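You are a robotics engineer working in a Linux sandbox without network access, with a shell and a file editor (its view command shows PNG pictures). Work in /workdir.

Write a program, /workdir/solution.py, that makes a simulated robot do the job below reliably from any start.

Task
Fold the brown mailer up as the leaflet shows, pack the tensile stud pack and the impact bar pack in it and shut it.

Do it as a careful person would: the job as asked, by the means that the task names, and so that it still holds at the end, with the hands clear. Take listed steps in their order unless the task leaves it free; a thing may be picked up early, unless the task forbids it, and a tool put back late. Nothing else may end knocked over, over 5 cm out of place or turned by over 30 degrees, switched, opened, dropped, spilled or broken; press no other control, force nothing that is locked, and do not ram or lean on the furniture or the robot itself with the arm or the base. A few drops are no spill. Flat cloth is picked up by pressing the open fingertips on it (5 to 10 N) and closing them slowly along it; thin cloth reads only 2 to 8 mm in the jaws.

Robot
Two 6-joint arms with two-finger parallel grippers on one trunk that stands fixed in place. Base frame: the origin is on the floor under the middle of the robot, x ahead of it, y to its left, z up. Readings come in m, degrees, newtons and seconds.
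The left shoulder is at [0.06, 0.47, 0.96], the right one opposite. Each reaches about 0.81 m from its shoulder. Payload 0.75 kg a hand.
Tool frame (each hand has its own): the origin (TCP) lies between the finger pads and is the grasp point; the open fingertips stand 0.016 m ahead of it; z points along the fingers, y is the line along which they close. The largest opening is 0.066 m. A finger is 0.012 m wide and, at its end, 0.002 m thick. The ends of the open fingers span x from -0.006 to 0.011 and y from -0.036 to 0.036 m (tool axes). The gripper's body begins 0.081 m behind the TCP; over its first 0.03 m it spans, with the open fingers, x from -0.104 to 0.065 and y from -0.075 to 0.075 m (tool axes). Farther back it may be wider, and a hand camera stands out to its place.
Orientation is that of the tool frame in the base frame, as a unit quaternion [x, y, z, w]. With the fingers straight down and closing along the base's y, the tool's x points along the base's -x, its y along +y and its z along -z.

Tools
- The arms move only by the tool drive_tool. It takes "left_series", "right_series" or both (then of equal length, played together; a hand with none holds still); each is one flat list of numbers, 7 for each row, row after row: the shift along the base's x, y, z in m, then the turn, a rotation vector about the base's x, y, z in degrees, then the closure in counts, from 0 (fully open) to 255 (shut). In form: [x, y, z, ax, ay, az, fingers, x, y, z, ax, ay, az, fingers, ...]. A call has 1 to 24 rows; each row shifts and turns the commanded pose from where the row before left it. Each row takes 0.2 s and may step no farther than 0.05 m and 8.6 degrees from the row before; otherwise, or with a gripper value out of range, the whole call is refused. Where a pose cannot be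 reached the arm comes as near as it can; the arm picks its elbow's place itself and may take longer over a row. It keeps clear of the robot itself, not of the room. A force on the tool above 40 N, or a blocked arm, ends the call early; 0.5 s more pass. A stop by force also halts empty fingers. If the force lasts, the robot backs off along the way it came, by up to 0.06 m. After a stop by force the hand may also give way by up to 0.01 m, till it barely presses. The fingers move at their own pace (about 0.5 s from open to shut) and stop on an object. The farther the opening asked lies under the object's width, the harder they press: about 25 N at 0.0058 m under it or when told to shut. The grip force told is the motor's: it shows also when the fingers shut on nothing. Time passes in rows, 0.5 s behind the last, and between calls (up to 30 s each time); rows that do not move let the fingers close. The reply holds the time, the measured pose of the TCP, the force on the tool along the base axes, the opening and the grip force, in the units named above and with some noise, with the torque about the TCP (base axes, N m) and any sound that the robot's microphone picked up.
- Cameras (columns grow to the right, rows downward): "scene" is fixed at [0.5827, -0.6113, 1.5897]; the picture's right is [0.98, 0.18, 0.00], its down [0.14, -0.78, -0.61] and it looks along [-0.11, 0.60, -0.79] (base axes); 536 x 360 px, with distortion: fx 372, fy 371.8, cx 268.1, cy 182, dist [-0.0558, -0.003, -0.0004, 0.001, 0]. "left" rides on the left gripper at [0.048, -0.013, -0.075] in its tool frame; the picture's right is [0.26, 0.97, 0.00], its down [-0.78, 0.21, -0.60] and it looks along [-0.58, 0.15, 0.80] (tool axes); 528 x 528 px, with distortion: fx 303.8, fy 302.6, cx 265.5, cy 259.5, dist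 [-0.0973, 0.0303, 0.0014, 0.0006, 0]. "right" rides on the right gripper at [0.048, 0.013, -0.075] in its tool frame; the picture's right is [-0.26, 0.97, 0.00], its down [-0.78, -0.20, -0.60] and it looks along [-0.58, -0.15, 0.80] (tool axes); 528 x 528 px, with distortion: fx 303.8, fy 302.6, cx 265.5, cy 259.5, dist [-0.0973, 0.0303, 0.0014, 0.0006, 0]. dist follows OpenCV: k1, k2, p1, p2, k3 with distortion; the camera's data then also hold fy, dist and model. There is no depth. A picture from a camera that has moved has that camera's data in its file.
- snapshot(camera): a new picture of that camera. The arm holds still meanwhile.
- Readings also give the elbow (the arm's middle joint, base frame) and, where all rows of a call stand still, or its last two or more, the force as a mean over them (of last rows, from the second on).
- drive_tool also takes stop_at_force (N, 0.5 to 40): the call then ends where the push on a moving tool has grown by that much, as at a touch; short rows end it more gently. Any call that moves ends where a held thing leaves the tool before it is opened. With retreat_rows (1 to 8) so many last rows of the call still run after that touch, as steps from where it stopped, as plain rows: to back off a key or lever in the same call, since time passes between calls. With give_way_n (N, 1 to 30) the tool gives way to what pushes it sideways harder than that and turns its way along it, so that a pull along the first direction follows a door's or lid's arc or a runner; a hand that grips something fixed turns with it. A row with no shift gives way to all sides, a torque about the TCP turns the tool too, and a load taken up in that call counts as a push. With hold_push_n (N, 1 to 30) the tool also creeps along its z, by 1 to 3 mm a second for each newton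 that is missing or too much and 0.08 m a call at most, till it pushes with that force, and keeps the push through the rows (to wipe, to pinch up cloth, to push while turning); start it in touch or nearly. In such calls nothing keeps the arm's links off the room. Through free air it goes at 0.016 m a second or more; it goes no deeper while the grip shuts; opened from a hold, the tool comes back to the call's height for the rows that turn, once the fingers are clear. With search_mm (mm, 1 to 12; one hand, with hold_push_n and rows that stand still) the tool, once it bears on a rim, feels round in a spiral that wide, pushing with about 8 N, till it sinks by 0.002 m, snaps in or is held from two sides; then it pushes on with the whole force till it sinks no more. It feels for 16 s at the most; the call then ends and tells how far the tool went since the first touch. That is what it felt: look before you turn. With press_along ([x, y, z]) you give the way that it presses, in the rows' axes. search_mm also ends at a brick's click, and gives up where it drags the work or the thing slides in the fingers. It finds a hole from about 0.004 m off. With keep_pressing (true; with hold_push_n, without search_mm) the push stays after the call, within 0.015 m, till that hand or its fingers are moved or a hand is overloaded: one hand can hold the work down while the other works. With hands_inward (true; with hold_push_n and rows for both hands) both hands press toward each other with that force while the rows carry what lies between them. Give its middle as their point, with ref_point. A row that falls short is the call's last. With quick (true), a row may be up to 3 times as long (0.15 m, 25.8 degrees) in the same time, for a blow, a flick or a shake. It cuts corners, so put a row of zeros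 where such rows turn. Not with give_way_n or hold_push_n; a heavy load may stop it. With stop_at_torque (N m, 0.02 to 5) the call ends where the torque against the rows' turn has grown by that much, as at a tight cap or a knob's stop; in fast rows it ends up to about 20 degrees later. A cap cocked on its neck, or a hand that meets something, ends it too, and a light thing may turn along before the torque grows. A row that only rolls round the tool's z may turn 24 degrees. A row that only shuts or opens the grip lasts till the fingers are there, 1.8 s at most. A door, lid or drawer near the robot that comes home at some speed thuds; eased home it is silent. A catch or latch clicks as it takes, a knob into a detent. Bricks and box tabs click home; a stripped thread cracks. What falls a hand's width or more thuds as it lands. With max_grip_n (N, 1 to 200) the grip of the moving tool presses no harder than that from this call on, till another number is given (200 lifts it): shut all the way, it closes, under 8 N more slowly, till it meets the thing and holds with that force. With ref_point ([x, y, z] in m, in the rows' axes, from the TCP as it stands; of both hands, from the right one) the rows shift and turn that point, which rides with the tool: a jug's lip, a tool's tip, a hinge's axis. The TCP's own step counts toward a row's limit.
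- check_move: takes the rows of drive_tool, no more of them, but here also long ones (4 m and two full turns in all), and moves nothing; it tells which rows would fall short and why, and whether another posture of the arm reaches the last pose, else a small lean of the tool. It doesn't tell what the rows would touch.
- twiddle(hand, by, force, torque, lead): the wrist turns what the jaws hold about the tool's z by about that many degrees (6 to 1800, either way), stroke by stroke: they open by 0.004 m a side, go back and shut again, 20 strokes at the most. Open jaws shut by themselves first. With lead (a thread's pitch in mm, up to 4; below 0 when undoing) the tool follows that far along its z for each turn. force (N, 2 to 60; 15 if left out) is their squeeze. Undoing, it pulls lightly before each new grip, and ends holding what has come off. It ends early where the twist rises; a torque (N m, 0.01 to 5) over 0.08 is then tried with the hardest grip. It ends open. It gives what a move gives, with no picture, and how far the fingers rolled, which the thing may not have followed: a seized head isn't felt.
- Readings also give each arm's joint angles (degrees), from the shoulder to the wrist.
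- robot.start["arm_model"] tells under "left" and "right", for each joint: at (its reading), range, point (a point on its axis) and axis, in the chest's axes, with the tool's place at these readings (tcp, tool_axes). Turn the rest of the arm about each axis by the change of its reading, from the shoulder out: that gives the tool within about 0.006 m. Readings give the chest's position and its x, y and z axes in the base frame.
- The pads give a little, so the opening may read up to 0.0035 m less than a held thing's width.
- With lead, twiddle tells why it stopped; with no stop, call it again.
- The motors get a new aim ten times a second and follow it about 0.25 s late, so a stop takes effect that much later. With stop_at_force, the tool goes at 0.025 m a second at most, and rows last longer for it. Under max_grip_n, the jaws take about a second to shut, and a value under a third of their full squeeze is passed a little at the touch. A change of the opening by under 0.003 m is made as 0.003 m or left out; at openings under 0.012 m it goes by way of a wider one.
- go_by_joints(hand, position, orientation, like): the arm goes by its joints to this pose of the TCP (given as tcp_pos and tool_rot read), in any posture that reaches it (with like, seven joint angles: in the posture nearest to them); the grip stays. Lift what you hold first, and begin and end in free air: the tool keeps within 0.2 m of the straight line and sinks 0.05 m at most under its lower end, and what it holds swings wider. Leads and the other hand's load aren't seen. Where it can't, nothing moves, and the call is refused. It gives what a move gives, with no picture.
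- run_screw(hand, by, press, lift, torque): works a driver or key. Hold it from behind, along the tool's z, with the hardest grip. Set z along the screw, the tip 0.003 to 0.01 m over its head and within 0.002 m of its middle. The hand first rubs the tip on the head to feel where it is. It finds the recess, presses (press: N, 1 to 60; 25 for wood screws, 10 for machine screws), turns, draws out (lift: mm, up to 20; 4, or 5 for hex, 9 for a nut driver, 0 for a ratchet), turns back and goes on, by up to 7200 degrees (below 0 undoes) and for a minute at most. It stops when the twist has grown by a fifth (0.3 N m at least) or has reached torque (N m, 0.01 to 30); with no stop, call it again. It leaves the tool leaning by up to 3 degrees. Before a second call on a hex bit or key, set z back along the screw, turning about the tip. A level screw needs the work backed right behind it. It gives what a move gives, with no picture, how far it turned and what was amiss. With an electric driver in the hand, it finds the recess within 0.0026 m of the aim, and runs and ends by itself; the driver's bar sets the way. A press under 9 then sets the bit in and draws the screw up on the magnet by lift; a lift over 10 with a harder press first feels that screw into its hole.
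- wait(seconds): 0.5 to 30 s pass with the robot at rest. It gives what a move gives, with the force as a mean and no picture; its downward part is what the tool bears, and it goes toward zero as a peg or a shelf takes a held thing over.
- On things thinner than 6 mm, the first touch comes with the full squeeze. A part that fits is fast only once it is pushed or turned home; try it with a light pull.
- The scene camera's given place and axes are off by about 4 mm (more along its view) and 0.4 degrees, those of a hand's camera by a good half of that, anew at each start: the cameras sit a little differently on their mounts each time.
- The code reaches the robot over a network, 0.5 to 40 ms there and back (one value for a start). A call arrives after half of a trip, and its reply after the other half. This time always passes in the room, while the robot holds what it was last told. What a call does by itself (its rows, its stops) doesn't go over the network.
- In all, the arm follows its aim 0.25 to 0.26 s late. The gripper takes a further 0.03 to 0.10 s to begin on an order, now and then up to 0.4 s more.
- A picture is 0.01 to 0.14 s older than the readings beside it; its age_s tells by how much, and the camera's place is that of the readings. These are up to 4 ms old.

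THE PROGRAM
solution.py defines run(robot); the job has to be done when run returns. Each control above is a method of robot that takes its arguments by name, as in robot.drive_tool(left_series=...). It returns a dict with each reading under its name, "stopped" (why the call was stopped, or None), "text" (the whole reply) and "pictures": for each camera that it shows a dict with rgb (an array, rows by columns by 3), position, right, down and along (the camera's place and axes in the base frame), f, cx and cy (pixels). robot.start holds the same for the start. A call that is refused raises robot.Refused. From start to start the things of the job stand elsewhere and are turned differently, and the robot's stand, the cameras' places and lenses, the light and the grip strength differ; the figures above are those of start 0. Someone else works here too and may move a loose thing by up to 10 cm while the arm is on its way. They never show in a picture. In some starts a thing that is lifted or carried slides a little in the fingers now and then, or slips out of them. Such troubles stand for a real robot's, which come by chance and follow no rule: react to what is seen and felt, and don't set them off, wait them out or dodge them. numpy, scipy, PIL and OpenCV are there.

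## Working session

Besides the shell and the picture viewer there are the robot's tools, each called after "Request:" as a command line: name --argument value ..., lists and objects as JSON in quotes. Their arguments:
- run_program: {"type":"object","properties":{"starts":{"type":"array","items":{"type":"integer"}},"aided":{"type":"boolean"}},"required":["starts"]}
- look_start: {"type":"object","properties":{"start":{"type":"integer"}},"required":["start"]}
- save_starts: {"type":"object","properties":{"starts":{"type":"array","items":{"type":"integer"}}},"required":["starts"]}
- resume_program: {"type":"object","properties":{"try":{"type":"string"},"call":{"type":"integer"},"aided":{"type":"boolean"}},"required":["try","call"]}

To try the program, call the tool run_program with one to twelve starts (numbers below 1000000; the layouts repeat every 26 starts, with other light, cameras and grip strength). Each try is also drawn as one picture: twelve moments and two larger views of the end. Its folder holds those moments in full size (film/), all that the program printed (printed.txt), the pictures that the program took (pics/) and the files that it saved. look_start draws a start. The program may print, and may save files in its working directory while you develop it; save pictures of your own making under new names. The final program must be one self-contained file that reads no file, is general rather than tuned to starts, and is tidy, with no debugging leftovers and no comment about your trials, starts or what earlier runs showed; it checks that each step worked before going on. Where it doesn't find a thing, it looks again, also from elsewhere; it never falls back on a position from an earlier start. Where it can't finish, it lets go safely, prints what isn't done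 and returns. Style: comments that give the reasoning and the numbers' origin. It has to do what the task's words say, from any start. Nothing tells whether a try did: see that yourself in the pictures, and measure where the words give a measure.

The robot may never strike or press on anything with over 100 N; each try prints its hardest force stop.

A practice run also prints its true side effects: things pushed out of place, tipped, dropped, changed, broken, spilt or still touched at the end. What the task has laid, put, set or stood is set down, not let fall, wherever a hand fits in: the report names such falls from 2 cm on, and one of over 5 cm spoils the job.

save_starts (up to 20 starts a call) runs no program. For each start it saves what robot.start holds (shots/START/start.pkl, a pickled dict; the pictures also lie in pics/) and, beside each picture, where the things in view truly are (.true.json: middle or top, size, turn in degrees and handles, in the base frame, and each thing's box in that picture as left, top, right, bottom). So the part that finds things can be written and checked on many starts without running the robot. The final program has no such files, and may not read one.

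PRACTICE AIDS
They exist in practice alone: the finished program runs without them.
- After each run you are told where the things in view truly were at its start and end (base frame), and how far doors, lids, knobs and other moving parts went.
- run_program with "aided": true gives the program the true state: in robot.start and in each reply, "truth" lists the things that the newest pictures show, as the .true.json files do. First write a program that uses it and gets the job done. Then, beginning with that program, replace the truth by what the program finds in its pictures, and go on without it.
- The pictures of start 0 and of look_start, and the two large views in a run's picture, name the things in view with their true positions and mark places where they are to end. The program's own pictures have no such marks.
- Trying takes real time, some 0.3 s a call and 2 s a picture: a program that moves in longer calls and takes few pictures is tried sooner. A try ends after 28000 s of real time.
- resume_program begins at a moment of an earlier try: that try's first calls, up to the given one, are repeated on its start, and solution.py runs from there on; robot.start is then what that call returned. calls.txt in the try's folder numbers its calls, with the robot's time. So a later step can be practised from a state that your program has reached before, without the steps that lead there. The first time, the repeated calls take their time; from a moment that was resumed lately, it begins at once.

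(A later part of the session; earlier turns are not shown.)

Request:
run_program --starts '[104,109,112,122,125,126,129,105,106,107,108,110]' --aided true

```text
start 104: the program ran to its end; ended at 1459 s after 741 calls; force stops 0; side effects: none; picture: runs/108_start104/film.png
truly, at the start (base frame, m): brown mailer middle [0.348, 0.115, 0.741], turned -66.0 degrees; tensile stud pack middle [0.628, -0.234, 0.756], turned 173.0 degrees; brown mailer inside top [0.351, 0.117, 0.743], turned -66.0 degrees; impact bar pack middle [0.639, -0.139, 0.756], turned 173.0 degrees; brown mailer back wall middle [0.431, 0.152, 0.741], turned to -0.0 degrees (shut 90.0, open 0.0); brown mailer left back ear middle [0.38, 0.263, 0.741], turned to 0.0 degrees (shut 90.0, open 0.0); brown mailer left outer wall middle [0.296, 0.232, 0.741], turned to 0.0 degrees (shut 90.0, open 0.0); brown mailer left wall top middle [0.283, 0.262, 0.741], turned to 0.0 degrees (shut 90.0, open 0.0); brown mailer lid middle [0.513, 0.188, 0.741], turned to -0.0 degrees (shut 90.0, open 0.0); brown mailer left lid wing middle [0.47, 0.288, 0.741], turned to 0.0 degrees (shut 90.0, open 0.0); brown mailer left inner wall middle [0.269, 0.292, 0.741], turned to 0.0 degrees (shut 90.0, open 0.0); brown mailer front wall middle [0.265, 0.079, 0.741], turned to 0.0 degrees (shut 90.0, open 0.0); brown mailer left front ear middle [0.216, 0.191, 0.741], turned to -0.0 degrees (shut 90.0, open 0.0); brown mailer right back ear middle [0.479, 0.04, 0.741], turned to 0.0 degrees (shut 90.0, open 0.0); brown mailer right outer wall middle [0.399, -0.002, 0.741], turned to 0.0 degrees (shut 90.0, open 0.0); brown mailer right lid wing middle [0.558, 0.089, 0.741], turned to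 0.0 degrees (shut 90.0, open 0.0)
truly, at the end (base frame, m): brown mailer left wall top middle [0.359, 0.139, 0.801], turned to 81.9 degrees (shut 90.0, open 0.0); brown mailer right wall top middle [0.38, -0.05, 0.801], turned to 80.1 degrees (shut 90.0, open 0.0); brown mailer left outer wall middle [0.359, 0.143, 0.771], turned to 89.6 degrees (shut 90.0, open 0.0); brown mailer right outer wall middle [0.38, -0.053, 0.771], turned to 89.6 degrees (shut 90.0, open 0.0); brown mailer right lid wing middle [0.379, -0.042, 0.776], turned to 89.0 degrees (shut 90.0, open 0.0); brown mailer left lid wing middle [0.36, 0.132, 0.776], turned to 89.0 degrees (shut 90.0, open 0.0); brown mailer right inner wall middle [0.379, -0.046, 0.773], turned to 99.2 degrees (shut 90.0, open 0.0); brown mailer left inner wall middle [0.359, 0.136, 0.772], turned to 97.4 degrees (shut 90.0, open 0.0); brown mailer lid middle [0.37, 0.045, 0.798], turned to 91.0 degrees (shut 90.0, open 0.0); brown mailer front wall middle [0.308, 0.038, 0.771], turned to 89.2 degrees (shut 90.0, open 0.0); brown mailer tuck flap middle [0.311, 0.038, 0.77], turned to 88.5 degrees (shut 90.0, open 0.0); brown mailer back wall middle [0.43, 0.051, 0.771], turned to 91.2 degrees (shut 90.0, open 0.0); mailer leaflet middle [0.716, 0.39, 0.873], turned -34.0 degrees; dispatch board middle [0.634, -0.186, 0.744], turned 173.0 degrees
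truly, parts that move: brown mailer back wall turns from 90 (shut) to 0 (open) degrees: -0 at the start, -0 to 146.8 on the way, 91.2 at the end; brown mailer left back ear turns from 90 (shut) to 0 (open) degrees: 0 at the start, -27.9 to 154.4 on the way, 89.6 at the end; brown mailer left outer wall turns from 90 (shut) to 0 (open) degrees: 0 at the start, 0 to 90.4 on the way, 89.6 at the end; brown mailer left wall top turns from 90 (shut) to 0 (open) degrees: 0 at the start, 0 to 98.3 on the way, 81.9 at the end; brown mailer lid turns from 90 (shut) to 0 (open) degrees: -0 at the start, -37.5 to 91 on the way, 91 at the end; brown mailer left lid wing turns from 90 (shut) to 0 (open) degrees: 0 at the start, 0 to 92 on the way, 89 at the end; brown mailer left inner wall turns from 90 (shut) to 0 (open) degrees: 0 at the start, -0.1 to 107.4 on the way, 97.4 at the end; brown mailer front wall turns from 90 (shut) to 0 (open) degrees: 0 at the start, 0 to 145.7 on the way, 89.2 at the end

start 109: the program ran to its end; ended at 1012 s after 544 calls; force stops 0; side effects: none; picture: runs/108_start109/film.png
truly, at the start (base frame, m): brown mailer middle [0.304, 0.164, 0.741], turned -46.0 degrees; tensile stud pack middle [0.616, -0.078, 0.756], turned -97.0 degrees; brown mailer inside top [0.307, 0.167, 0.743], turned -46.0 degrees; impact bar pack middle [0.521, -0.067, 0.756], turned -97.0 degrees; brown mailer back wall middle [0.37, 0.227, 0.741], turned to -0.0 degrees (shut 90.0, open 0.0); brown mailer lid middle [0.435, 0.288, 0.741], turned to -0.0 degrees (shut 90.0, open 0.0); brown mailer left lid wing middle [0.361, 0.368, 0.741], turned to 0.0 degrees (shut 90.0, open 0.0); brown mailer left back ear middle [0.285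, 0.314, 0.741], turned to 0.0 degrees (shut 90.0, open 0.0); brown mailer tuck flap middle [0.497, 0.347, 0.741], turned to -0.0 degrees (shut 90.0, open 0.0); brown mailer right lid wing middle [0.511, 0.21, 0.741], turned to 0.0 degrees (shut 90.0, open 0.0); brown mailer right back ear middle [0.454, 0.137, 0.741], turned to 0.0 degrees (shut 90.0, open 0.0); brown mailer left outer wall middle [0.216, 0.257, 0.741], turned to 0.0 degrees (shut 90.0, open 0.0); brown mailer left wall top middle [0.194, 0.281, 0.741], turned to 0.0 degrees (shut 90.0, open 0.0); brown mailer right outer wall middle [0.392, 0.071, 0.741], turned to 0.0 degrees (shut 90.0, open 0.0); brown mailer left inner wall middle [0.171, 0.304, 0.741], turned to 0.0 degrees (shut 90.0, open 0.0); brown mailer front wall middle [0.238, 0.101, 0.741], turned to 0.0 degrees (shut 90.0, open 0.0)
truly, at the end (base frame, m): brown mailer middle [0.375, 0.07, 0.742], turned -85.0 degrees; tensile stud pack middle [0.605, -0.206, 0.748], turned 159.0 degrees; brown mailer inside top [0.379, 0.071, 0.743], turned -85.0 degrees; impact bar pack middle [0.603, -0.296, 0.748], turned -140.0 degrees; brown mailer right front ear middle [0.341, -0.028, 0.776], turned to 90.3 degrees (shut 90.0, open 0.0); brown mailer right wall top middle [0.389, -0.09, 0.742], turned to 0.1 degrees (shut 90.0, open 0.0); brown mailer right inner wall middle [0.392, -0.122, 0.742], turned to -0.0 degrees (shut 90.0, open 0.0); brown mailer right outer wall middle [0.386, -0.057, 0.742], turned to 0.2 degrees (shut 90.0, open 0.0); brown mailer right back ear middle [0.472, -0.044, 0.753], turned to -2.0 degrees (shut 90.0, open 0.0); brown mailer left front ear middle [0.292, 0.185, 0.768], turned to -6.6 degrees (shut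 90.0, open 0.0); brown mailer left outer wall middle [0.363, 0.198, 0.742], turned to 0.2 degrees (shut 90.0, open 0.0); brown mailer left wall top middle [0.36, 0.23, 0.742], turned to -0.0 degrees (shut 90.0, open 0.0); brown mailer left back ear middle [0.451, 0.2, 0.753], turned to -2.1 degrees (shut 90.0, open 0.0); brown mailer left inner wall middle [0.357, 0.263, 0.742], turned to -0.0 degrees (shut 90.0, open 0.0); brown mailer front wall middle [0.306, 0.064, 0.77], turned to 75.2 degrees (shut 90.0, open 0.0); brown mailer right lid wing middle [0.559, -0.023, 0.775], turned to -1.1 degrees (shut 90.0, open 0.0)
truly, parts that move: brown mailer back wall turns from 90 (shut) to 0 (open) degrees: -0 at the start, -0 to 146.6 on the way, 26.1 at the end; brown mailer lid turns from 90 (shut) to 0 (open) degrees: -0 at the start, -41.7 to 12.9 on the way, -18.3 at the end; brown mailer left lid wing turns from 90 (shut) to 0 (open) degrees: 0 at the start, -4.3 to 8.5 on the way, -1.3 at the end; brown mailer left back ear turns from 90 (shut) to 0 (open) degrees: 0 at the start, -27.9 to 0 on the way, -2.1 at the end; brown mailer tuck flap turns from 90 (shut) to 0 (open) degrees: -0 at the start, -0 to 0.8 on the way, 0.8 at the end; brown mailer right lid wing turns from 90 (shut) to 0 (open) degrees: 0 at the start, -3.9 to 0 on the way, -1.1 at the end; brown mailer right back ear turns from 90 (shut) to 0 (open) degrees: 0 at the start, -27.9 to 3 on the way, -2 at the end; brown mailer left outer wall turns from 90 (shut) to 0 (open) degrees: 0 at the start, 0 to 1.6 on the way, 0.2 at the end

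start 112: the program ran to its end; ended at 1438 s after 755 calls; force stops 0; side effects: none; picture: runs/108_start112/film.png
truly, at the start (base frame, m): brown mailer middle [0.317, 0.075, 0.741], turned -27.0 degrees; tensile stud pack middle [0.583, -0.206, 0.756], turned 89.0 degrees; brown mailer inside top [0.319, 0.079, 0.743], turned -27.0 degrees; impact bar pack middle [0.679, -0.208, 0.756], turned 89.0 degrees; brown mailer back wall middle [0.359, 0.156, 0.741], turned to -0.0 degrees (shut 90.0, open 0.0); brown mailer right outer wall middle [0.431, 0.017, 0.741], turned to 0.0 degrees (shut 90.0, open 0.0); brown mailer front wall middle [0.275, -0.005, 0.741], turned to 0.0 degrees (shut 90.0, open 0.0); brown mailer right back ear middle [0.467, 0.099, 0.741], turned to 0.0 degrees (shut 90.0, open 0.0); brown mailer right front ear middle [0.384, -0.061, 0.741], turned to -0.0 degrees (shut 90.0, open 0.0); brown mailer left outer wall middle [0.203, 0.134, 0.741], turned to 0.0 degrees (shut 90.0, open 0.0); brown mailer right wall top middle [0.46, 0.001, 0.741], turned to 0.0 degrees (shut 90.0, open 0.0); brown mailer left back ear middle [0.25, 0.211, 0.741], turned to 0.0 degrees (shut 90.0, open 0.0); brown mailer lid middle [0.4, 0.236, 0.741], turned to -0.0 degrees (shut 90.0, open 0.0); brown mailer left wall top middle [0.174, 0.149, 0.741], turned to 0.0 degrees (shut 90.0, open 0.0); brown mailer left front ear middle [0.167, 0.052, 0.741], turned to -0.0 degrees (shut 90.0, open 0.0); brown mailer right lid wing middle [0.497, 0.187, 0.741], turned to 0.0 degrees (shut 90.0, open 0.0)
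truly, at the end (base frame, m): brown mailer middle [0.377, 0.032, 0.741], turned -84.0 degrees; brown mailer right wall top middle [0.387, -0.063, 0.801], turned to 80.5 degrees (shut 90.0, open 0.0); brown mailer left wall top middle [0.366, 0.127, 0.801], turned to 80.0 degrees (shut 90.0, open 0.0); brown mailer right outer wall middle [0.387, -0.066, 0.771], turned to 89.6 degrees (shut 90.0, open 0.0); brown mailer right lid wing middle [0.386, -0.055, 0.776], turned to 89.0 degrees (shut 90.0, open 0.0); brown mailer right inner wall middle [0.387, -0.059, 0.773], turned to 98.7 degrees (shut 90.0, open 0.0); brown mailer left outer wall middle [0.366, 0.13, 0.771], turned to 89.6 degrees (shut 90.0, open 0.0); brown mailer left lid wing middle [0.367, 0.119, 0.776], turned to 89.0 degrees (shut 90.0, open 0.0); brown mailer left inner wall middle [0.367, 0.123, 0.773], turned to 99.2 degrees (shut 90.0, open 0.0); brown mailer lid middle [0.377, 0.032, 0.798], turned to 91.0 degrees (shut 90.0, open 0.0); brown mailer front wall middle [0.315, 0.025, 0.771], turned to 89.2 degrees (shut 90.0, open 0.0); brown mailer tuck flap middle [0.318, 0.026, 0.77], turned to 88.5 degrees (shut 90.0, open 0.0); brown mailer back wall middle [0.437, 0.039, 0.771], turned to 91.2 degrees (shut 90.0, open 0.0); mailer leaflet middle [0.642, 0.376, 0.873], turned -55.0 degrees; dispatch board middle [0.631, -0.207, 0.744], turned 89.0 degrees
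truly, parts that move: brown mailer back wall turns from 90 (shut) to 0 (open) degrees: -0 at the start, -0 to 146.5 on the way, 91.2 at the end; brown mailer right outer wall turns from 90 (shut) to 0 (open) degrees: 0 at the start, 0 to 90.4 on the way, 89.6 at the end; brown mailer front wall turns from 90 (shut) to 0 (open) degrees: 0 at the start, 0 to 144.1 on the way, 89.2 at the end; brown mailer right back ear turns from 90 (shut) to 0 (open) degrees: 0 at the start, -12.1 to 149.5 on the way, 89.6 at the end; brown mailer right front ear turns from 90 (shut) to 0 (open) degrees: -0 at the start, -21.3 to 150.6 on the way, 89.5 at the end; brown mailer left outer wall turns from 90 (shut) to 0 (open) degrees: 0 at the start, 0 to 90.5 on the way, 89.6 at the end; brown mailer right wall top turns from 90 (shut) to 0 (open) degrees: 0 at the start, -1.3 to 98.3 on the way, 80.5 at the end; brown mailer left back ear turns from 90 (shut) to 0 (open) degrees: 0 at the start, -27.5 to 155.7 on the way, 89.6 at the end

start 122: the program ran to its end; ended at 432 s after 267 calls; force stops 0; side effects: none; picture: runs/108_start122/film.png
truly, at the start (base frame, m): brown mailer middle [0.246, 0.156, 0.741], turned -45.0 degrees; tensile stud pack middle [0.561, -0.071, 0.756], turned -127.0 degrees; brown mailer inside top [0.249, 0.159, 0.743], turned -45.0 degrees; impact bar pack middle [0.484, -0.013, 0.756], turned -127.0 degrees; mailer leaflet middle [0.574, 0.489, 0.873], turned -33.0 degrees; brown mailer tuck flap middle [0.434, 0.345, 0.741], turned to -0.0 degrees (shut 90.0, open 0.0); brown mailer lid middle [0.373, 0.284, 0.741], turned to -0.0 degrees (shut 90.0, open 0.0); brown mailer right front ear middle [0.27, 0.006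, 0.741], turned to -0.0 degrees (shut 90.0, open 0.0); brown mailer right lid wing middle [0.451, 0.208, 0.741], turned to 0.0 degrees (shut 90.0, open 0.0); brown mailer left lid wing middle [0.297, 0.362, 0.741], turned to 0.0 degrees (shut 90.0, open 0.0); brown mailer right wall top middle [0.36, 0.043, 0.741], turned to 0.0 degrees (shut 90.0, open 0.0); brown mailer right inner wall middle [0.383, 0.02, 0.741], turned to 0.0 degrees (shut 90.0, open 0.0); brown mailer right outer wall middle [0.337, 0.066, 0.741], turned to 0.0 degrees (shut 90.0, open 0.0); brown mailer back wall middle [0.31, 0.221, 0.741], turned to -0.0 degrees (shut 90.0, open 0.0); brown mailer front wall middle [0.182, 0.091, 0.741], turned to 0.0 degrees (shut 90.0, open 0.0); brown mailer right back ear middle [0.396, 0.134, 0.741], turned to 0.0 degrees (shut 90.0, open 0.0)
truly, at the end (base frame, m): brown mailer middle [0.312, 0.18, 0.742], turned -10.0 degrees; tensile stud pack middle [0.601, -0.202, 0.748], turned -120.0 degrees; brown mailer inside top [0.313, 0.184, 0.743], turned -10.0 degrees; impact bar pack middle [0.519, -0.207, 0.748], turned -120.0 degrees; dispatch board middle [0.523, -0.042, 0.744], turned -127.0 degrees; brown mailer right front ear middle [0.418, 0.071, 0.742], turned to 0.0 degrees (shut 90.0, open 0.0); brown mailer front wall middle [0.297, 0.091, 0.742], turned to 0.0 degrees (shut 90.0, open 0.0); brown mailer back wall middle [0.327, 0.27, 0.742], turned to -0.0 degrees (shut 90.0, open 0.0); brown mailer lid middle [0.342, 0.358, 0.741], turned to 0.0 degrees (shut 90.0, open 0.0); brown mailer right lid wing middle [0.45, 0.341, 0.742], turned to 0.0 degrees (shut 90.0, open 0.0); brown mailer right back ear middle [0.448, 0.248, 0.742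], turned to 0.0 degrees (shut 90.0, open 0.0); brown mailer right outer wall middle [0.438, 0.159, 0.741], turned to -0.0 degrees (shut 90.0, open 0.0); brown mailer right wall top middle [0.471, 0.153, 0.742], turned to 0.2 degrees (shut 90.0, open 0.0); brown mailer right inner wall middle [0.503, 0.148, 0.742], turned to -0.0 degrees (shut 90.0, open 0.0); brown mailer tuck flap middle [0.357, 0.443, 0.741], turned to 0.0 degrees (shut 90.0, open 0.0); brown mailer left lid wing middle [0.235, 0.378, 0.742], turned to 0.0 degrees (shut 90.0, open 0.0)
truly, parts that move: brown mailer tuck flap turns from 90 (shut) to 0 (open) degrees: -0 at the start, -0 to -0 on the way, 0 at the end; brown mailer lid turns from 90 (shut) to 0 (open) degrees: -0 at the start, -0 to -0 on the way, 0 at the end; brown mailer right front ear turns from 90 (shut) to 0 (open) degrees: -0 at the start, -0 to -0 on the way, 0 at the end; brown mailer right lid wing turns from 90 (shut) to 0 (open) degrees: 0 at the start, 0 to 0 on the way, 0 at the end; brown mailer left lid wing turns from 90 (shut) to 0 (open) degrees: 0 at the start, 0 to 0 on the way, 0 at the end; brown mailer right wall top turns from 90 (shut) to 0 (open) degrees: 0 at the start, 0 to 0.2 on the way, 0.2 at the end; brown mailer right inner wall turns from 90 (shut) to 0 (open) degrees: 0 at the start, 0 to 0 on the way, -0 at the end; brown mailer right outer wall turns from 90 (shut) to 0 (open) degrees: 0 at the start, 0 to 0 on the way, -0 at the end

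start 125: the program ran to its end; ended at 1781 s after 879 calls; force stops 0; side effects: none; picture: runs/108_start125/film.png
truly, at the start (base frame, m): brown mailer middle [0.369, 0.101, 0.741], turned -62.0 degrees; tensile stud pack middle [0.674, -0.163, 0.756], turned -142.0 degrees; brown mailer inside top [0.373, 0.103, 0.743], turned -62.0 degrees; impact bar pack middle [0.615, -0.087, 0.756], turned -142.0 degrees; brown mailer left outer wall middle [0.309, 0.214, 0.741], turned to 0.0 degrees (shut 90.0, open 0.0); brown mailer left wall top middle [0.294, 0.243, 0.741], turned to 0.0 degrees (shut 90.0, open 0.0); brown mailer left front ear middle [0.233, 0.167, 0.741], turned to -0.0 degrees (shut 90.0, open 0.0); brown mailer left inner wall middle [0.279, 0.271, 0.741], turned to 0.0 degrees (shut 90.0, open 0.0); brown mailer left back ear middle [0.391, 0.251, 0.741], turned to 0.0 degrees (shut 90.0, open 0.0); brown mailer front wall middle [0.289, 0.058, 0.741], turned to 0.0 degrees (shut 90.0, open 0.0); brown mailer back wall middle [0.45, 0.144, 0.741], turned to -0.0 degrees (shut 90.0, open 0.0); brown mailer left lid wing middle [0.479, 0.282, 0.741], turned to 0.0 degrees (shut 90.0, open 0.0); brown mailer lid middle [0.529, 0.186, 0.741], turned to -0.0 degrees (shut 90.0, open 0.0); brown mailer right outer wall middle [0.43, -0.012, 0.741], turned to 0.0 degrees (shut 90.0, open 0.0); brown mailer right front ear middle [0.348, -0.049, 0.741], turned to -0.0 degrees (shut 90.0, open 0.0); brown mailer right back ear middle [0.506, 0.035, 0.741], turned to 0.0 degrees (shut 90.0, open 0.0)
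truly, at the end (base frame, m): brown mailer left wall top middle [0.382, 0.125, 0.8], turned to 94.0 degrees (shut 90.0, open 0.0); brown mailer right wall top middle [0.397, -0.064, 0.8], turned to 94.5 degrees (shut 90.0, open 0.0); brown mailer left outer wall middle [0.382, 0.129, 0.771], turned to 89.6 degrees (shut 90.0, open 0.0); brown mailer left lid wing middle [0.383, 0.118, 0.776], turned to 88.9 degrees (shut 90.0, open 0.0); brown mailer right lid wing middle [0.396, -0.057, 0.776], turned to 88.9 degrees (shut 90.0, open 0.0); brown mailer right outer wall middle [0.397, -0.068, 0.771], turned to 89.6 degrees (shut 90.0, open 0.0); brown mailer left inner wall middle [0.383, 0.122, 0.771], turned to 85.4 degrees (shut 90.0, open 0.0); brown mailer right inner wall middle [0.397, -0.061, 0.771], turned to 84.8 degrees (shut 90.0, open 0.0); brown mailer front wall middle [0.328, 0.026, 0.771], turned to 89.2 degrees (shut 90.0, open 0.0); brown mailer lid middle [0.39, 0.03, 0.798], turned to 91.0 degrees (shut 90.0, open 0.0); brown mailer tuck flap middle [0.331, 0.026, 0.77], turned to 88.6 degrees (shut 90.0, open 0.0); brown mailer back wall middle [0.45, 0.035, 0.771], turned to 91.2 degrees (shut 90.0, open 0.0); mailer leaflet middle [0.644, 0.439, 0.873], turned -39.0 degrees; dispatch board middle [0.645, -0.125, 0.744], turned -142.0 degrees
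truly, parts that move: brown mailer left outer wall turns from 90 (shut) to 0 (open) degrees: 0 at the start, 0 to 90.4 on the way, 89.6 at the end; brown mailer left wall top turns from 90 (shut) to 0 (open) degrees: 0 at the start, -1.1 to 98.2 on the way, 94 at the end; brown mailer left front ear turns from 90 (shut) to 0 (open) degrees: -0 at the start, -27.9 to 153.7 on the way, 89.5 at the end; brown mailer left inner wall turns from 90 (shut) to 0 (open) degrees: 0 at the start, 0 to 108.8 on the way, 85.4 at the end; brown mailer left back ear turns from 90 (shut) to 0 (open) degrees: 0 at the start, -27.5 to 153.6 on the way, 89.6 at the end; brown mailer front wall turns from 90 (shut) to 0 (open) degrees: 0 at the start, 0 to 146.9 on the way, 89.2 at the end; brown mailer back wall turns from 90 (shut) to 0 (open) degrees: -0 at the start, -0 to 146.6 on the way, 91.2 at the end; brown mailer left lid wing turns from 90 (shut) to 0 (open) degrees: 0 at the start, 0 to 92 on the way, 88.9 at the end

start 126: the program ran to its end; ended at 1608 s after 865 calls; force stops 0; side effects: none; picture: runs/108_start126/film.png
truly, at the start (base frame, m): brown mailer middle [0.355, 0.045, 0.741], turned -29.0 degrees; tensile stud pack middle [0.683, -0.151, 0.756], turned -78.0 degrees; brown mailer inside top [0.357, 0.049, 0.743], turned -29.0 degrees; impact bar pack middle [0.589, -0.17, 0.756], turned -78.0 degrees; brown mailer right front ear middle [0.418, -0.093, 0.741], turned to -0.0 degrees (shut 90.0, open 0.0); brown mailer left outer wall middle [0.243, 0.108, 0.741], turned to 0.0 degrees (shut 90.0, open 0.0); brown mailer left wall top middle [0.214, 0.124, 0.741], turned to 0.0 degrees (shut 90.0, open 0.0); brown mailer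 left front ear middle [0.204, 0.027, 0.741], turned to -0.0 degrees (shut 90.0, open 0.0); brown mailer left back ear middle [0.292, 0.183, 0.741], turned to 0.0 degrees (shut 90.0, open 0.0); brown mailer left inner wall middle [0.186, 0.14, 0.741], turned to 0.0 degrees (shut 90.0, open 0.0); brown mailer front wall middle [0.31, -0.034, 0.741], turned to 0.0 degrees (shut 90.0, open 0.0); brown mailer back wall middle [0.399, 0.125, 0.741], turned to -0.0 degrees (shut 90.0, open 0.0); brown mailer right outer wall middle [0.466, -0.017, 0.741], turned to 0.0 degrees (shut 90.0, open 0.0); brown mailer right wall top middle [0.495, -0.033, 0.741], turned to 0.0 degrees (shut 90.0, open 0.0); brown mailer right inner wall middle [0.523, -0.049, 0.741], turned to 0.0 degrees (shut 90.0, open 0.0); brown mailer left lid wing middle [0.349, 0.257, 0.741], turned to 0.0 degrees (shut 90.0, open 0.0)
truly, at the end (base frame, m): brown mailer middle [0.396, 0.065, 0.741], turned -79.0 degrees; impact bar pack middle [0.377, 0.031, 0.751], turned -170.0 degrees; brown mailer left lid wing middle [0.374, 0.15, 0.808], turned to 88.2 degrees (shut 90.0, open 0.0); brown mailer left wall top middle [0.377, 0.158, 0.801], turned to 80.7 degrees (shut 90.0, open 0.0); brown mailer right lid wing middle [0.409, -0.022, 0.808], turned to 88.2 degrees (shut 90.0, open 0.0); brown mailer right wall top middle [0.415, -0.028, 0.801], turned to 80.5 degrees (shut 90.0, open 0.0); brown mailer left outer wall middle [0.376, 0.161, 0.771], turned to 89.6 degrees (shut 90.0, open 0.0); brown mailer left inner wall middle [0.378, 0.154, 0.773], turned to 98.6 degrees (shut 90.0, open 0.0); brown mailer right outer wall middle [0.415, -0.032, 0.771], turned to 89.6 degrees (shut 90.0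, open 0.0); brown mailer right inner wall middle [0.414, -0.025, 0.773], turned to 98.7 degrees (shut 90.0, open 0.0); brown mailer tuck flap middle [0.328, 0.051, 0.839], turned to 58.0 degrees (shut 90.0, open 0.0); brown mailer lid middle [0.402, 0.066, 0.827], turned to 62.9 degrees (shut 90.0, open 0.0); brown mailer front wall middle [0.336, 0.053, 0.771], turned to 91.0 degrees (shut 90.0, open 0.0); brown mailer back wall middle [0.456, 0.077, 0.771], turned to 91.3 degrees (shut 90.0, open 0.0); dispatch board middle [0.638, -0.159, 0.744], turned -78.0 degrees; mailer leaflet middle [0.744, 0.393, 0.873], turned -33.0 degrees
truly, parts that move: brown mailer right front ear turns from 90 (shut) to 0 (open) degrees: -0 at the start, -22.5 to 152.4 on the way, 89.5 at the end; brown mailer left outer wall turns from 90 (shut) to 0 (open) degrees: 0 at the start, 0 to 90.4 on the way, 89.6 at the end; brown mailer left wall top turns from 90 (shut) to 0 (open) degrees: 0 at the start, -0.1 to 98.7 on the way, 80.7 at the end; brown mailer left front ear turns from 90 (shut) to 0 (open) degrees: -0 at the start, -22.5 to 156.3 on the way, 89.5 at the end; brown mailer left back ear turns from 90 (shut) to 0 (open) degrees: 0 at the start, -27.9 to 154 on the way, 89.6 at the end; brown mailer left inner wall turns from 90 (shut) to 0 (open) degrees: 0 at the start, -0.1 to 108.6 on the way, 98.6 at the end; brown mailer front wall turns from 90 (shut) to 0 (open) degrees: 0 at the start, 0 to 144.7 on the way, 91 at the end; brown mailer back wall turns from 90 (shut) to 0 (open) degrees: -0 at the start, -0 to 146.9 on the way, 91.3 at the end

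start 129: the program ran to its end; ended at 1307 s after 692 calls; force stops 0; side effects: none; picture: runs/108_start129/film.png
truly, at the start (base frame, m): brown mailer middle [0.38, 0.102, 0.741], turned -56.0 degrees; tensile stud pack middle [0.572, -0.138, 0.756], turned 135.0 degrees; brown mailer inside top [0.383, 0.104, 0.743], turned -56.0 degrees; impact bar pack middle [0.64, -0.07, 0.756], turned 135.0 degrees; brown mailer left back ear middle [0.386, 0.254, 0.741], turned to 0.0 degrees (shut 90.0, open 0.0); brown mailer left lid wing middle [0.47, 0.294, 0.741], turned to 0.0 degrees (shut 90.0, open 0.0); brown mailer left outer wall middle [0.309, 0.208, 0.741], turned to 0.0 degrees (shut 90.0, open 0.0); brown mailer back wall middle [0.456, 0.153, 0.741], turned to -0.0 degrees (shut 90.0, open 0.0); brown mailer left wall top middle [0.29, 0.236, 0.741], turned to 0.0 degrees (shut 90.0, open 0.0); brown mailer left inner wall middle [0.272, 0.262, 0.741], turned to 0.0 degrees (shut 90.0, open 0.0); brown mailer lid middle [0.53, 0.203, 0.741], turned to -0.0 degrees (shut 90.0, open 0.0); brown mailer left front ear middle [0.237, 0.154, 0.741], turned to -0.0 degrees (shut 90.0, open 0.0); brown mailer tuck flap middle [0.601, 0.25, 0.741], turned to -0.0 degrees (shut 90.0, open 0.0); brown mailer front wall middle [0.304, 0.051, 0.741], turned to 0.0 degrees (shut 90.0, open 0.0); brown mailer right back ear middle [0.522, 0.051, 0.741], turned to 0.0 degrees (shut 90.0, open 0.0); brown mailer right lid wing middle [0.591, 0.113, 0.741], turned to 0.0 degrees (shut 90.0, open 0.0)
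truly, at the end (base frame, m): brown mailer middle [0.388, 0.054, 0.741], turned -86.0 degrees; tensile stud pack middle [0.42, 0.058, 0.751], turned -86.0 degrees; brown mailer inside top [0.392, 0.055, 0.743], turned -86.0 degrees; impact bar pack middle [0.64, -0.069, 0.756], turned 135.0 degrees; brown mailer right lid wing middle [0.478, -0.049, 0.858], turned to -0.1 degrees (shut 90.0, open 0.0); brown mailer left lid wing middle [0.464, 0.168, 0.858], turned to 1.2 degrees (shut 90.0, open 0.0); brown mailer right wall top middle [0.394, -0.041, 0.801], turned to 80.0 degrees (shut 90.0, open 0.0); brown mailer left wall top middle [0.382, 0.149, 0.801], turned to 80.0 degrees (shut 90.0, open 0.0); brown mailer right outer wall middle [0.394, -0.044, 0.771], turned to 89.6 degrees (shut 90.0, open 0.0); brown mailer right inner wall middle [0.393, -0.037, 0.773], turned to 99.2 degrees (shut 90.0, open 0.0); brown mailer right back ear middle [0.428, -0.038, 0.77], turned to 89.5 degrees (shut 90.0, open 0.0); brown mailer right front ear middle [0.359, -0.043, 0.77], turned to 89.5 degrees (shut 90.0, open 0.0); brown mailer left outer wall middle [0.382, 0.153, 0.771], turned to 89.6 degrees (shut 90.0, open 0.0); brown mailer left inner wall middle [0.382, 0.146, 0.773], turned to 99.2 degrees (shut 90.0, open 0.0); brown mailer tuck flap middle [0.5, 0.061, 0.937], turned to -0.2 degrees (shut 90.0, open 0.0); brown mailer left back ear middle [0.416, 0.151, 0.77], turned to 89.5 degrees (shut 90.0, open 0.0)
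truly, parts that move: brown mailer left back ear turns from 90 (shut) to 0 (open) degrees: 0 at the start, -31.8 to 153 on the way, 89.5 at the end; brown mailer left lid wing turns from 90 (shut) to 0 (open) degrees: 0 at the start, 0 to 7.7 on the way, 1.2 at the end; brown mailer left outer wall turns from 90 (shut) to 0 (open) degrees: 0 at the start, 0 to 90.4 on the way, 89.6 at the end; brown mailer back wall turns from 90 (shut) to 0 (open) degrees: -0 at the start, -0 to 147.7 on the way, 89.2 at the end; brown mailer left wall top turns from 90 (shut) to 0 (open) degrees: 0 at the start, 0 to 98.2 on the way, 80 at the end; brown mailer left inner wall turns from 90 (shut) to 0 (open) degrees: 0 at the start, 0 to 110 on the way, 99.2 at the end; brown mailer lid turns from 90 (shut) to 0 (open) degrees: -0 at the start, -39.3 to 13.6 on the way, -19.1 at the end; brown mailer left front ear turns from 90 (shut) to 0 (open) degrees: -0 at the start, -22.1 to 153.3 on the way, 89.5 at the end

start 105: the program ran to its end; ended at 1674 s after 867 calls; force stops 0; side effects: none; picture: runs/108_start105/film.png
truly, at the start (base frame, m): brown mailer middle [0.301, 0.149, 0.741], turned -55.0 degrees; tensile stud pack middle [0.538, -0.149, 0.756], turned 150.0 degrees; brown mailer inside top [0.304, 0.151, 0.743], turned -55.0 degrees; impact bar pack middle [0.586, -0.066, 0.756], turned 150.0 degrees; brown mailer lid middle [0.448, 0.253, 0.741], turned to -0.0 degrees (shut 90.0, open 0.0); brown mailer tuck flap middle [0.518, 0.303, 0.741], turned to -0.0 degrees (shut 90.0, open 0.0); brown mailer left lid wing middle [0.386, 0.343, 0.741], turned to 0.0 degrees (shut 90.0, open 0.0); brown mailer back wall middle [0.375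, 0.202, 0.741], turned to -0.0 degrees (shut 90.0, open 0.0); brown mailer right lid wing middle [0.512, 0.165, 0.741], turned to 0.0 degrees (shut 90.0, open 0.0); brown mailer left back ear middle [0.303, 0.301, 0.741], turned to 0.0 degrees (shut 90.0, open 0.0); brown mailer right back ear middle [0.444, 0.101, 0.741], turned to 0.0 degrees (shut 90.0, open 0.0); mailer leaflet middle [0.62, 0.477, 0.873], turned -41.0 degrees; brown mailer left outer wall middle [0.227, 0.254, 0.741], turned to 0.0 degrees (shut 90.0, open 0.0); brown mailer left wall top middle [0.208, 0.28, 0.741], turned to 0.0 degrees (shut 90.0, open 0.0); brown mailer right outer wall middle [0.375, 0.045, 0.741], turned to 0.0 degrees (shut 90.0, open 0.0); brown mailer left inner wall middle [0.189, 0.307, 0.741], turned to 0.0 degrees (shut 90.0, open 0.0)
truly, at the end (base frame, m): brown mailer middle [0.392, 0.07, 0.741], turned -89.0 degrees; brown mailer right wall top middle [0.395, -0.025, 0.801], turned to 82.3 degrees (shut 90.0, open 0.0); brown mailer left wall top middle [0.39, 0.166, 0.801], turned to 80.7 degrees (shut 90.0, open 0.0); brown mailer right outer wall middle [0.395, -0.028, 0.771], turned to 89.6 degrees (shut 90.0, open 0.0); brown mailer right inner wall middle [0.395, -0.021, 0.772], turned to 96.9 degrees (shut 90.0, open 0.0); brown mailer right lid wing middle [0.394, -0.017, 0.776], turned to 88.9 degrees (shut 90.0, open 0.0); dispatch board middle [0.562, -0.108, 0.744], turned 150.0 degrees; brown mailer left lid wing middle [0.39, 0.158, 0.776], turned to 89.0 degrees (shut 90.0, open 0.0); brown mailer left outer wall middle [0.39, 0.169, 0.771], turned to 89.6 degrees (shut 90.0, open 0.0); brown mailer left inner wall middle [0.39, 0.162, 0.773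], turned to 98.5 degrees (shut 90.0, open 0.0); brown mailer lid middle [0.393, 0.07, 0.798], turned to 91.0 degrees (shut 90.0, open 0.0); brown mailer back wall middle [0.453, 0.072, 0.771], turned to 91.2 degrees (shut 90.0, open 0.0); brown mailer tuck flap middle [0.333, 0.069, 0.77], turned to 88.6 degrees (shut 90.0, open 0.0); brown mailer front wall middle [0.33, 0.069, 0.771], turned to 89.1 degrees (shut 90.0, open 0.0); mailer leaflet middle [0.62, 0.477, 0.873], turned -41.0 degrees
truly, parts that move: brown mailer lid turns from 90 (shut) to 0 (open) degrees: -0 at the start, -41.5 to 91 on the way, 91 at the end; brown mailer tuck flap turns from 90 (shut) to 0 (open) degrees: -0 at the start, -0 to 114.2 on the way, 88.6 at the end; brown mailer left lid wing turns from 90 (shut) to 0 (open) degrees: 0 at the start, 0 to 91.5 on the way, 89 at the end; brown mailer back wall turns from 90 (shut) to 0 (open) degrees: -0 at the start, -0 to 146.3 on the way, 91.2 at the end; brown mailer right lid wing turns from 90 (shut) to 0 (open) degrees: 0 at the start, -4.3 to 92.9 on the way, 88.9 at the end; brown mailer left back ear turns from 90 (shut) to 0 (open) degrees: 0 at the start, -27 to 152.9 on the way, 89.6 at the end; brown mailer right back ear turns from 90 (shut) to 0 (open) degrees: 0 at the start, -27 to 150.1 on the way, 89.6 at the end; brown mailer left outer wall turns from 90 (shut) to 0 (open) degrees: 0 at the start, 0 to 90.4 on the way, 89.6 at the end

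start 106: the program ran to its end; ended at 1518 s after 812 calls; force stops 0; side effects: none; picture: runs/108_start106/film.png
truly, at the start (base frame, m): brown mailer middle [0.339, 0.1, 0.741], turned -67.0 degrees; tensile stud pack middle [0.54, -0.181, 0.756], turned 138.0 degrees; brown mailer inside top [0.342, 0.101, 0.743], turned -67.0 degrees; impact bar pack middle [0.604, -0.11, 0.756], turned 138.0 degrees; brown mailer left outer wall middle [0.289, 0.218, 0.741], turned to 0.0 degrees (shut 90.0, open 0.0); brown mailer right front ear middle [0.303, -0.048, 0.741], turned to -0.0 degrees (shut 90.0, open 0.0); brown mailer right inner wall middle [0.413, -0.079, 0.741], turned to 0.0 degrees (shut 90.0, open 0.0); brown mailer back wall middle [0.423, 0.135, 0.741], turned to -0.0 degrees (shut 90.0, open 0.0); brown mailer front wall middle [0.255, 0.064, 0.741], turned to 0.0 degrees (shut 90.0, open 0.0); brown mailer left wall top middle [0.276, 0.248, 0.741], turned to 0.0 degrees (shut 90.0, open 0.0); brown mailer left back ear middle [0.374, 0.247, 0.741], turned to 0.0 degrees (shut 90.0, open 0.0); brown mailer right wall top middle [0.401, -0.049, 0.741], turned to 0.0 degrees (shut 90.0, open 0.0); brown mailer left front ear middle [0.209, 0.178, 0.741], turned to -0.0 degrees (shut 90.0, open 0.0); brown mailer right outer wall middle [0.388, -0.019, 0.741], turned to 0.0 degrees (shut 90.0, open 0.0); brown mailer left inner wall middle [0.264, 0.278, 0.741], turned to 0.0 degrees (shut 90.0, open 0.0); brown mailer lid middle [0.505, 0.169, 0.741], turned to -0.0 degrees (shut 90.0, open 0.0)
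truly, at the end (base frame, m): brown mailer right wall top middle [0.391, -0.043, 0.801], turned to 80.3 degrees (shut 90.0, open 0.0); brown mailer left wall top middle [0.374, 0.146, 0.801], turned to 80.0 degrees (shut 90.0, open 0.0); brown mailer right outer wall middle [0.391, -0.046, 0.771], turned to 89.6 degrees (shut 90.0, open 0.0); brown mailer right lid wing middle [0.39, -0.035, 0.776], turned to 89.0 degrees (shut 90.0, open 0.0); brown mailer right inner wall middle [0.391, -0.039, 0.773], turned to 98.9 degrees (shut 90.0, open 0.0); brown mailer left lid wing middle [0.374, 0.139, 0.776], turned to 89.0 degrees (shut 90.0, open 0.0); brown mailer left outer wall middle [0.373, 0.15, 0.771], turned to 89.6 degrees (shut 90.0, open 0.0); brown mailer left inner wall middle [0.374, 0.143, 0.773], turned to 99.2 degrees (shut 90.0, open 0.0); brown mailer lid middle [0.383, 0.052, 0.798], turned to 91.0 degrees (shut 90.0, open 0.0); brown mailer front wall middle [0.321, 0.046, 0.771], turned to 89.2 degrees (shut 90.0, open 0.0); brown mailer tuck flap middle [0.324, 0.046, 0.77], turned to 88.6 degrees (shut 90.0, open 0.0); brown mailer back wall middle [0.443, 0.057, 0.771], turned to 91.2 degrees (shut 90.0, open 0.0); dispatch board middle [0.572, -0.145, 0.744], turned 138.0 degrees; mailer leaflet middle [0.619, 0.448, 0.873], turned -40.0 degrees
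truly, parts that move: brown mailer left outer wall turns from 90 (shut) to 0 (open) degrees: 0 at the start, 0 to 90.4 on the way, 89.6 at the end; brown mailer right front ear turns from 90 (shut) to 0 (open) degrees: -0 at the start, -27.4 to 152.3 on the way, 89.5 at the end; brown mailer right inner wall turns from 90 (shut) to 0 (open) degrees: 0 at the start, -0.1 to 110.1 on the way, 98.9 at the end; brown mailer back wall turns from 90 (shut) to 0 (open) degrees: -0 at the start, -0 to 147.2 on the way, 91.2 at the end; brown mailer front wall turns from 90 (shut) to 0 (open) degrees: 0 at the start, 0 to 146.4 on the way, 89.2 at the end; brown mailer left wall top turns from 90 (shut) to 0 (open) degrees: 0 at the start, 0 to 98.3 on the way, 80 at the end; brown mailer left back ear turns from 90 (shut) to 0 (open) degrees: 0 at the start, -28 to 155.5 on the way, 89.6 at the end; brown mailer right wall top turns from 90 (shut) to 0 (open) degrees: 0 at the start, 0 to 98.2 on the way, 80.3 at the end

start 107: the program ran to its end; ended at 1570 s after 821 calls; force stops 0; side effects: none; picture: runs/108_start107/film.png
truly, at the start (base frame, m): brown mailer middle [0.346, 0.182, 0.741], turned -46.0 degrees; tensile stud pack middle [0.524, -0.091, 0.756], turned 135.0 degrees; brown mailer inside top [0.349, 0.185, 0.743], turned -46.0 degrees; impact bar pack middle [0.591, -0.023, 0.756], turned 135.0 degrees; brown mailer lid middle [0.476, 0.307, 0.741], turned to -0.0 degrees (shut 90.0, open 0.0); brown mailer tuck flap middle [0.539, 0.366, 0.741], turned to -0.0 degrees (shut 90.0, open 0.0); brown mailer left lid wing middle [0.402, 0.386, 0.741], turned to 0.0 degrees (shut 90.0, open 0.0); brown mailer back wall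 middle [0.412, 0.245, 0.741], turned to -0.0 degrees (shut 90.0, open 0.0); brown mailer right lid wing middle [0.552, 0.229, 0.741], turned to 0.0 degrees (shut 90.0, open 0.0); brown mailer left back ear middle [0.326, 0.333, 0.741], turned to 0.0 degrees (shut 90.0, open 0.0); mailer leaflet middle [0.635, 0.531, 0.873], turned -37.0 degrees; brown mailer right back ear middle [0.495, 0.155, 0.741], turned to 0.0 degrees (shut 90.0, open 0.0); brown mailer left outer wall middle [0.257, 0.275, 0.741], turned to 0.0 degrees (shut 90.0, open 0.0); brown mailer left wall top middle [0.235, 0.299, 0.741], turned to 0.0 degrees (shut 90.0, open 0.0); brown mailer right outer wall middle [0.434, 0.089, 0.741], turned to 0.0 degrees (shut 90.0, open 0.0); brown mailer left inner wall middle [0.213, 0.322, 0.741], turned to 0.0 degrees (shut 90.0, open 0.0)
truly, at the end (base frame, m): brown mailer middle [0.373, 0.049, 0.741], turned -86.0 degrees; brown mailer right wall top middle [0.379, -0.046, 0.801], turned to 80.6 degrees (shut 90.0, open 0.0); brown mailer left wall top middle [0.367, 0.144, 0.801], turned to 80.2 degrees (shut 90.0, open 0.0); brown mailer right lid wing middle [0.376, -0.038, 0.785], turned to 88.7 degrees (shut 90.0, open 0.0); brown mailer right outer wall middle [0.379, -0.049, 0.771], turned to 89.6 degrees (shut 90.0, open 0.0); brown mailer left lid wing middle [0.365, 0.136, 0.785], turned to 88.7 degrees (shut 90.0, open 0.0); brown mailer left outer wall middle [0.367, 0.147, 0.771], turned to 89.6 degrees (shut 90.0, open 0.0); brown mailer left inner wall middle [0.367, 0.14, 0.773], turned to 99.0 degrees (shut 90.0, open 0.0); brown mailer lid middle [0.374, 0.049, 0.807], turned to 83.3 degrees (shut 90.0, open 0.0); dispatch board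 middle [0.561, -0.055, 0.744], turned 138.0 degrees; brown mailer back wall middle [0.434, 0.053, 0.771], turned to 90.7 degrees (shut 90.0, open 0.0); brown mailer tuck flap middle [0.315, 0.045, 0.787], turned to 95.4 degrees (shut 90.0, open 0.0); brown mailer front wall middle [0.312, 0.045, 0.771], turned to 89.4 degrees (shut 90.0, open 0.0); mailer leaflet middle [0.635, 0.531, 0.873], turned -37.0 degrees
truly, parts that move: brown mailer lid turns from 90 (shut) to 0 (open) degrees: -0 at the start, -40.3 to 83.3 on the way, 83.3 at the end; brown mailer tuck flap turns from 90 (shut) to 0 (open) degrees: -0 at the start, -0 to 115.2 on the way, 95.4 at the end; brown mailer left lid wing turns from 90 (shut) to 0 (open) degrees: 0 at the start, -0.2 to 92.4 on the way, 88.7 at the end; brown mailer back wall turns from 90 (shut) to 0 (open) degrees: -0 at the start, -0 to 148.3 on the way, 90.7 at the end; brown mailer right lid wing turns from 90 (shut) to 0 (open) degrees: 0 at the start, -0.4 to 92.5 on the way, 88.7 at the end; brown mailer left back ear turns from 90 (shut) to 0 (open) degrees: 0 at the start, -34.2 to 153.2 on the way, 89.6 at the end; brown mailer right back ear turns from 90 (shut) to 0 (open) degrees: 0 at the start, -34.2 to 149.5 on the way, 89.6 at the end; brown mailer left outer wall turns from 90 (shut) to 0 (open) degrees: 0 at the start, 0 to 90.4 on the way, 89.6 at the end

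start 108: the program ran to its end; ended at 1285 s after 695 calls; force stops 0; side effects: none; picture: runs/108_start108/film.png
truly, at the start (base frame, m): brown mailer middle [0.371, 0.027, 0.741], turned -53.0 degrees; tensile stud pack middle [0.647, -0.148, 0.756], turned -17.0 degrees; brown mailer inside top [0.375, 0.029, 0.743], turned -53.0 degrees; impact bar pack middle [0.62, -0.24, 0.756], turned -17.0 degrees; brown mailer left outer wall middle [0.294, 0.129, 0.741], turned to 0.0 degrees (shut 90.0, open 0.0); brown mailer left back ear middle [0.369, 0.179, 0.741], turned to 0.0 degrees (shut 90.0, open 0.0); brown mailer left wall top middle [0.274, 0.155, 0.741], turned to 0.0 degrees (shut 90.0, open 0.0); brown mailer back wall middle [0.444, 0.082, 0.741], turned to -0.0 degrees (shut 90.0, open 0.0); brown mailer left inner wall middle [0.255, 0.181, 0.741], turned to 0.0 degrees (shut 90.0, open 0.0); brown mailer left front ear middle [0.226, 0.07, 0.741], turned to -0.0 degrees (shut 90.0, open 0.0); brown mailer front wall middle [0.299, -0.028, 0.741], turned to 0.0 degrees (shut 90.0, open 0.0); brown mailer right inner wall middle [0.488, -0.127, 0.741], turned to 0.0 degrees (shut 90.0, open 0.0); brown mailer left lid wing middle [0.451, 0.223, 0.741], turned to 0.0 degrees (shut 90.0, open 0.0); brown mailer lid middle [0.515, 0.136, 0.741], turned to -0.0 degrees (shut 90.0, open 0.0); brown mailer right front ear middle [0.374, -0.125, 0.741], turned to -0.0 degrees (shut 90.0, open 0.0); brown mailer right wall top middle [0.469, -0.101, 0.741], turned to 0.0 degrees (shut 90.0, open 0.0)
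truly, at the end (base frame, m): brown mailer middle [0.378, 0.03, 0.741], turned -87.0 degrees; tensile stud pack middle [0.604, -0.146, 0.756], turned 40.0 degrees; brown mailer inside top [0.382, 0.03, 0.743], turned -87.0 degrees; impact bar pack middle [0.62, -0.24, 0.756], turned -17.0 degrees; brown mailer right wall top middle [0.383, -0.065, 0.801], turned to 80.3 degrees (shut 90.0, open 0.0); brown mailer front wall middle [0.316, 0.027, 0.771], turned to 89.0 degrees (shut 90.0, open 0.0); brown mailer left wall top middle [0.373, 0.125, 0.801], turned to 80.3 degrees (shut 90.0, open 0.0); brown mailer right inner wall middle [0.383, -0.061, 0.773], turned to 98.9 degrees (shut 90.0, open 0.0); brown mailer right outer wall middle [0.383, -0.068, 0.771], turned to 89.6 degrees (shut 90.0, open 0.0); brown mailer back wall middle [0.44, 0.033, 0.771], turned to 88.9 degrees (shut 90.0, open 0.0); brown mailer lid middle [0.461, 0.035, 0.857], turned to -18.9 degrees (shut 90.0, open 0.0); brown mailer right back ear middle [0.418, -0.063, 0.77], turned to 89.5 degrees (shut 90.0, open 0.0); brown mailer left lid wing middle [0.455, 0.143, 0.858], turned to 1.2 degrees (shut 90.0, open 0.0); brown mailer left inner wall middle [0.373, 0.122, 0.773], turned to 98.9 degrees (shut 90.0, open 0.0); brown mailer left front ear middle [0.338, 0.123, 0.77], turned to 89.5 degrees (shut 90.0, open 0.0); brown mailer left outer wall middle [0.373, 0.129, 0.771], turned to 89.6 degrees (shut 90.0, open 0.0)
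truly, parts that move: brown mailer left outer wall turns from 90 (shut) to 0 (open) degrees: 0 at the start, -0.1 to 89.9 on the way, 89.6 at the end; brown mailer left back ear turns from 90 (shut) to 0 (open) degrees: 0 at the start, -27.9 to 154.8 on the way, 89.5 at the end; brown mailer left wall top turns from 90 (shut) to 0 (open) degrees: 0 at the start, 0 to 98.1 on the way, 80.3 at the end; brown mailer back wall turns from 90 (shut) to 0 (open) degrees: -0 at the start, -0 to 146.3 on the way, 88.9 at the end; brown mailer left inner wall turns from 90 (shut) to 0 (open) degrees: 0 at the start, -0.1 to 107.1 on the way, 98.9 at the end; brown mailer left front ear turns from 90 (shut) to 0 (open) degrees: -0 at the start, -25.7 to 157 on the way, 89.5 at the end; brown mailer front wall turns from 90 (shut) to 0 (open) degrees: 0 at the start, 0 to 145.9 on the way, 89 at the end; brown mailer right inner wall turns from 90 (shut) to 0 (open) degrees: 0 at the start, 0 to 109.3 on the way, 98.9 at the end

start 110: the program ran to its end; ended at 1480 s after 776 calls; force stops 0; side effects: none; picture: runs/108_start110/film.png
truly, at the start (base frame, m): brown mailer middle [0.348, 0.091, 0.741], turned -61.0 degrees; tensile stud pack middle [0.665, -0.106, 0.756], turned -123.0 degrees; brown mailer inside top [0.351, 0.093, 0.743], turned -61.0 degrees; impact bar pack middle [0.584, -0.054, 0.756], turned -123.0 degrees; brown mailer back wall middle [0.428, 0.135, 0.741], turned to -0.0 degrees (shut 90.0, open 0.0); brown mailer left back ear middle [0.367, 0.241, 0.741], turned to 0.0 degrees (shut 90.0, open 0.0); brown mailer left outer wall middle [0.286, 0.203, 0.741], turned to 0.0 degrees (shut 90.0, open 0.0); brown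 mailer right inner wall middle [0.441, -0.078, 0.741], turned to 0.0 degrees (shut 90.0, open 0.0); brown mailer right front ear middle [0.329, -0.06, 0.741], turned to -0.0 degrees (shut 90.0, open 0.0); brown mailer left wall top middle [0.27, 0.231, 0.741], turned to 0.0 degrees (shut 90.0, open 0.0); brown mailer right wall top middle [0.426, -0.05, 0.741], turned to 0.0 degrees (shut 90.0, open 0.0); brown mailer left lid wing middle [0.454, 0.274, 0.741], turned to 0.0 degrees (shut 90.0, open 0.0); brown mailer lid middle [0.506, 0.178, 0.741], turned to -0.0 degrees (shut 90.0, open 0.0); brown mailer right outer wall middle [0.41, -0.021, 0.741], turned to 0.0 degrees (shut 90.0, open 0.0); brown mailer left inner wall middle [0.254, 0.26, 0.741], turned to 0.0 degrees (shut 90.0, open 0.0); brown mailer left front ear middle [0.21, 0.154, 0.741], turned to -0.0 degrees (shut 90.0, open 0.0)
truly, at the end (base frame, m): brown mailer right wall top middle [0.391, -0.03, 0.801], turned to 80.2 degrees (shut 90.0, open 0.0); brown mailer right outer wall middle [0.391, -0.034, 0.771], turned to 89.6 degrees (shut 90.0, open 0.0); brown mailer right lid wing middle [0.39, -0.023, 0.776], turned to 89.0 degrees (shut 90.0, open 0.0); brown mailer right inner wall middle [0.39, -0.027, 0.773], turned to 99.0 degrees (shut 90.0, open 0.0); brown mailer left wall top middle [0.37, 0.159, 0.801], turned to 80.5 degrees (shut 90.0, open 0.0); brown mailer left lid wing middle [0.371, 0.151, 0.776], turned to 89.0 degrees (shut 90.0, open 0.0); brown mailer left outer wall middle [0.37, 0.162, 0.771], turned to 89.6 degrees (shut 90.0, open 0.0); brown mailer left inner wall middle [0.37, 0.155, 0.773], turned to 98.7 degrees (shut 90.0, open 0.0); brown mailer lid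 middle [0.381, 0.064, 0.798], turned to 91.0 degrees (shut 90.0, open 0.0); brown mailer front wall middle [0.319, 0.057, 0.771], turned to 89.2 degrees (shut 90.0, open 0.0); brown mailer tuck flap middle [0.322, 0.058, 0.77], turned to 88.6 degrees (shut 90.0, open 0.0); brown mailer back wall middle [0.441, 0.071, 0.771], turned to 91.2 degrees (shut 90.0, open 0.0); mailer leaflet middle [0.648, 0.442, 0.873], turned -62.0 degrees; dispatch board middle [0.624, -0.08, 0.744], turned -123.0 degrees
truly, parts that move: brown mailer back wall turns from 90 (shut) to 0 (open) degrees: -0 at the start, -0 to 147 on the way, 91.2 at the end; brown mailer left back ear turns from 90 (shut) to 0 (open) degrees: 0 at the start, -27.9 to 154.9 on the way, 89.6 at the end; brown mailer left outer wall turns from 90 (shut) to 0 (open) degrees: 0 at the start, 0 to 90.4 on the way, 89.6 at the end; brown mailer right inner wall turns from 90 (shut) to 0 (open) degrees: 0 at the start, -0.1 to 110.2 on the way, 99 at the end; brown mailer right front ear turns from 90 (shut) to 0 (open) degrees: -0 at the start, -20.2 to 152.6 on the way, 89.5 at the end; brown mailer left wall top turns from 90 (shut) to 0 (open) degrees: 0 at the start, 0 to 98.2 on the way, 80.5 at the end; brown mailer right wall top turns from 90 (shut) to 0 (open) degrees: 0 at the start, -0.1 to 98.3 on the way, 80.2 at the end; brown mailer left lid wing turns from 90 (shut) to 0 (open) degrees: 0 at the start, -0.8 to 92.1 on the way, 89 at the end
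```

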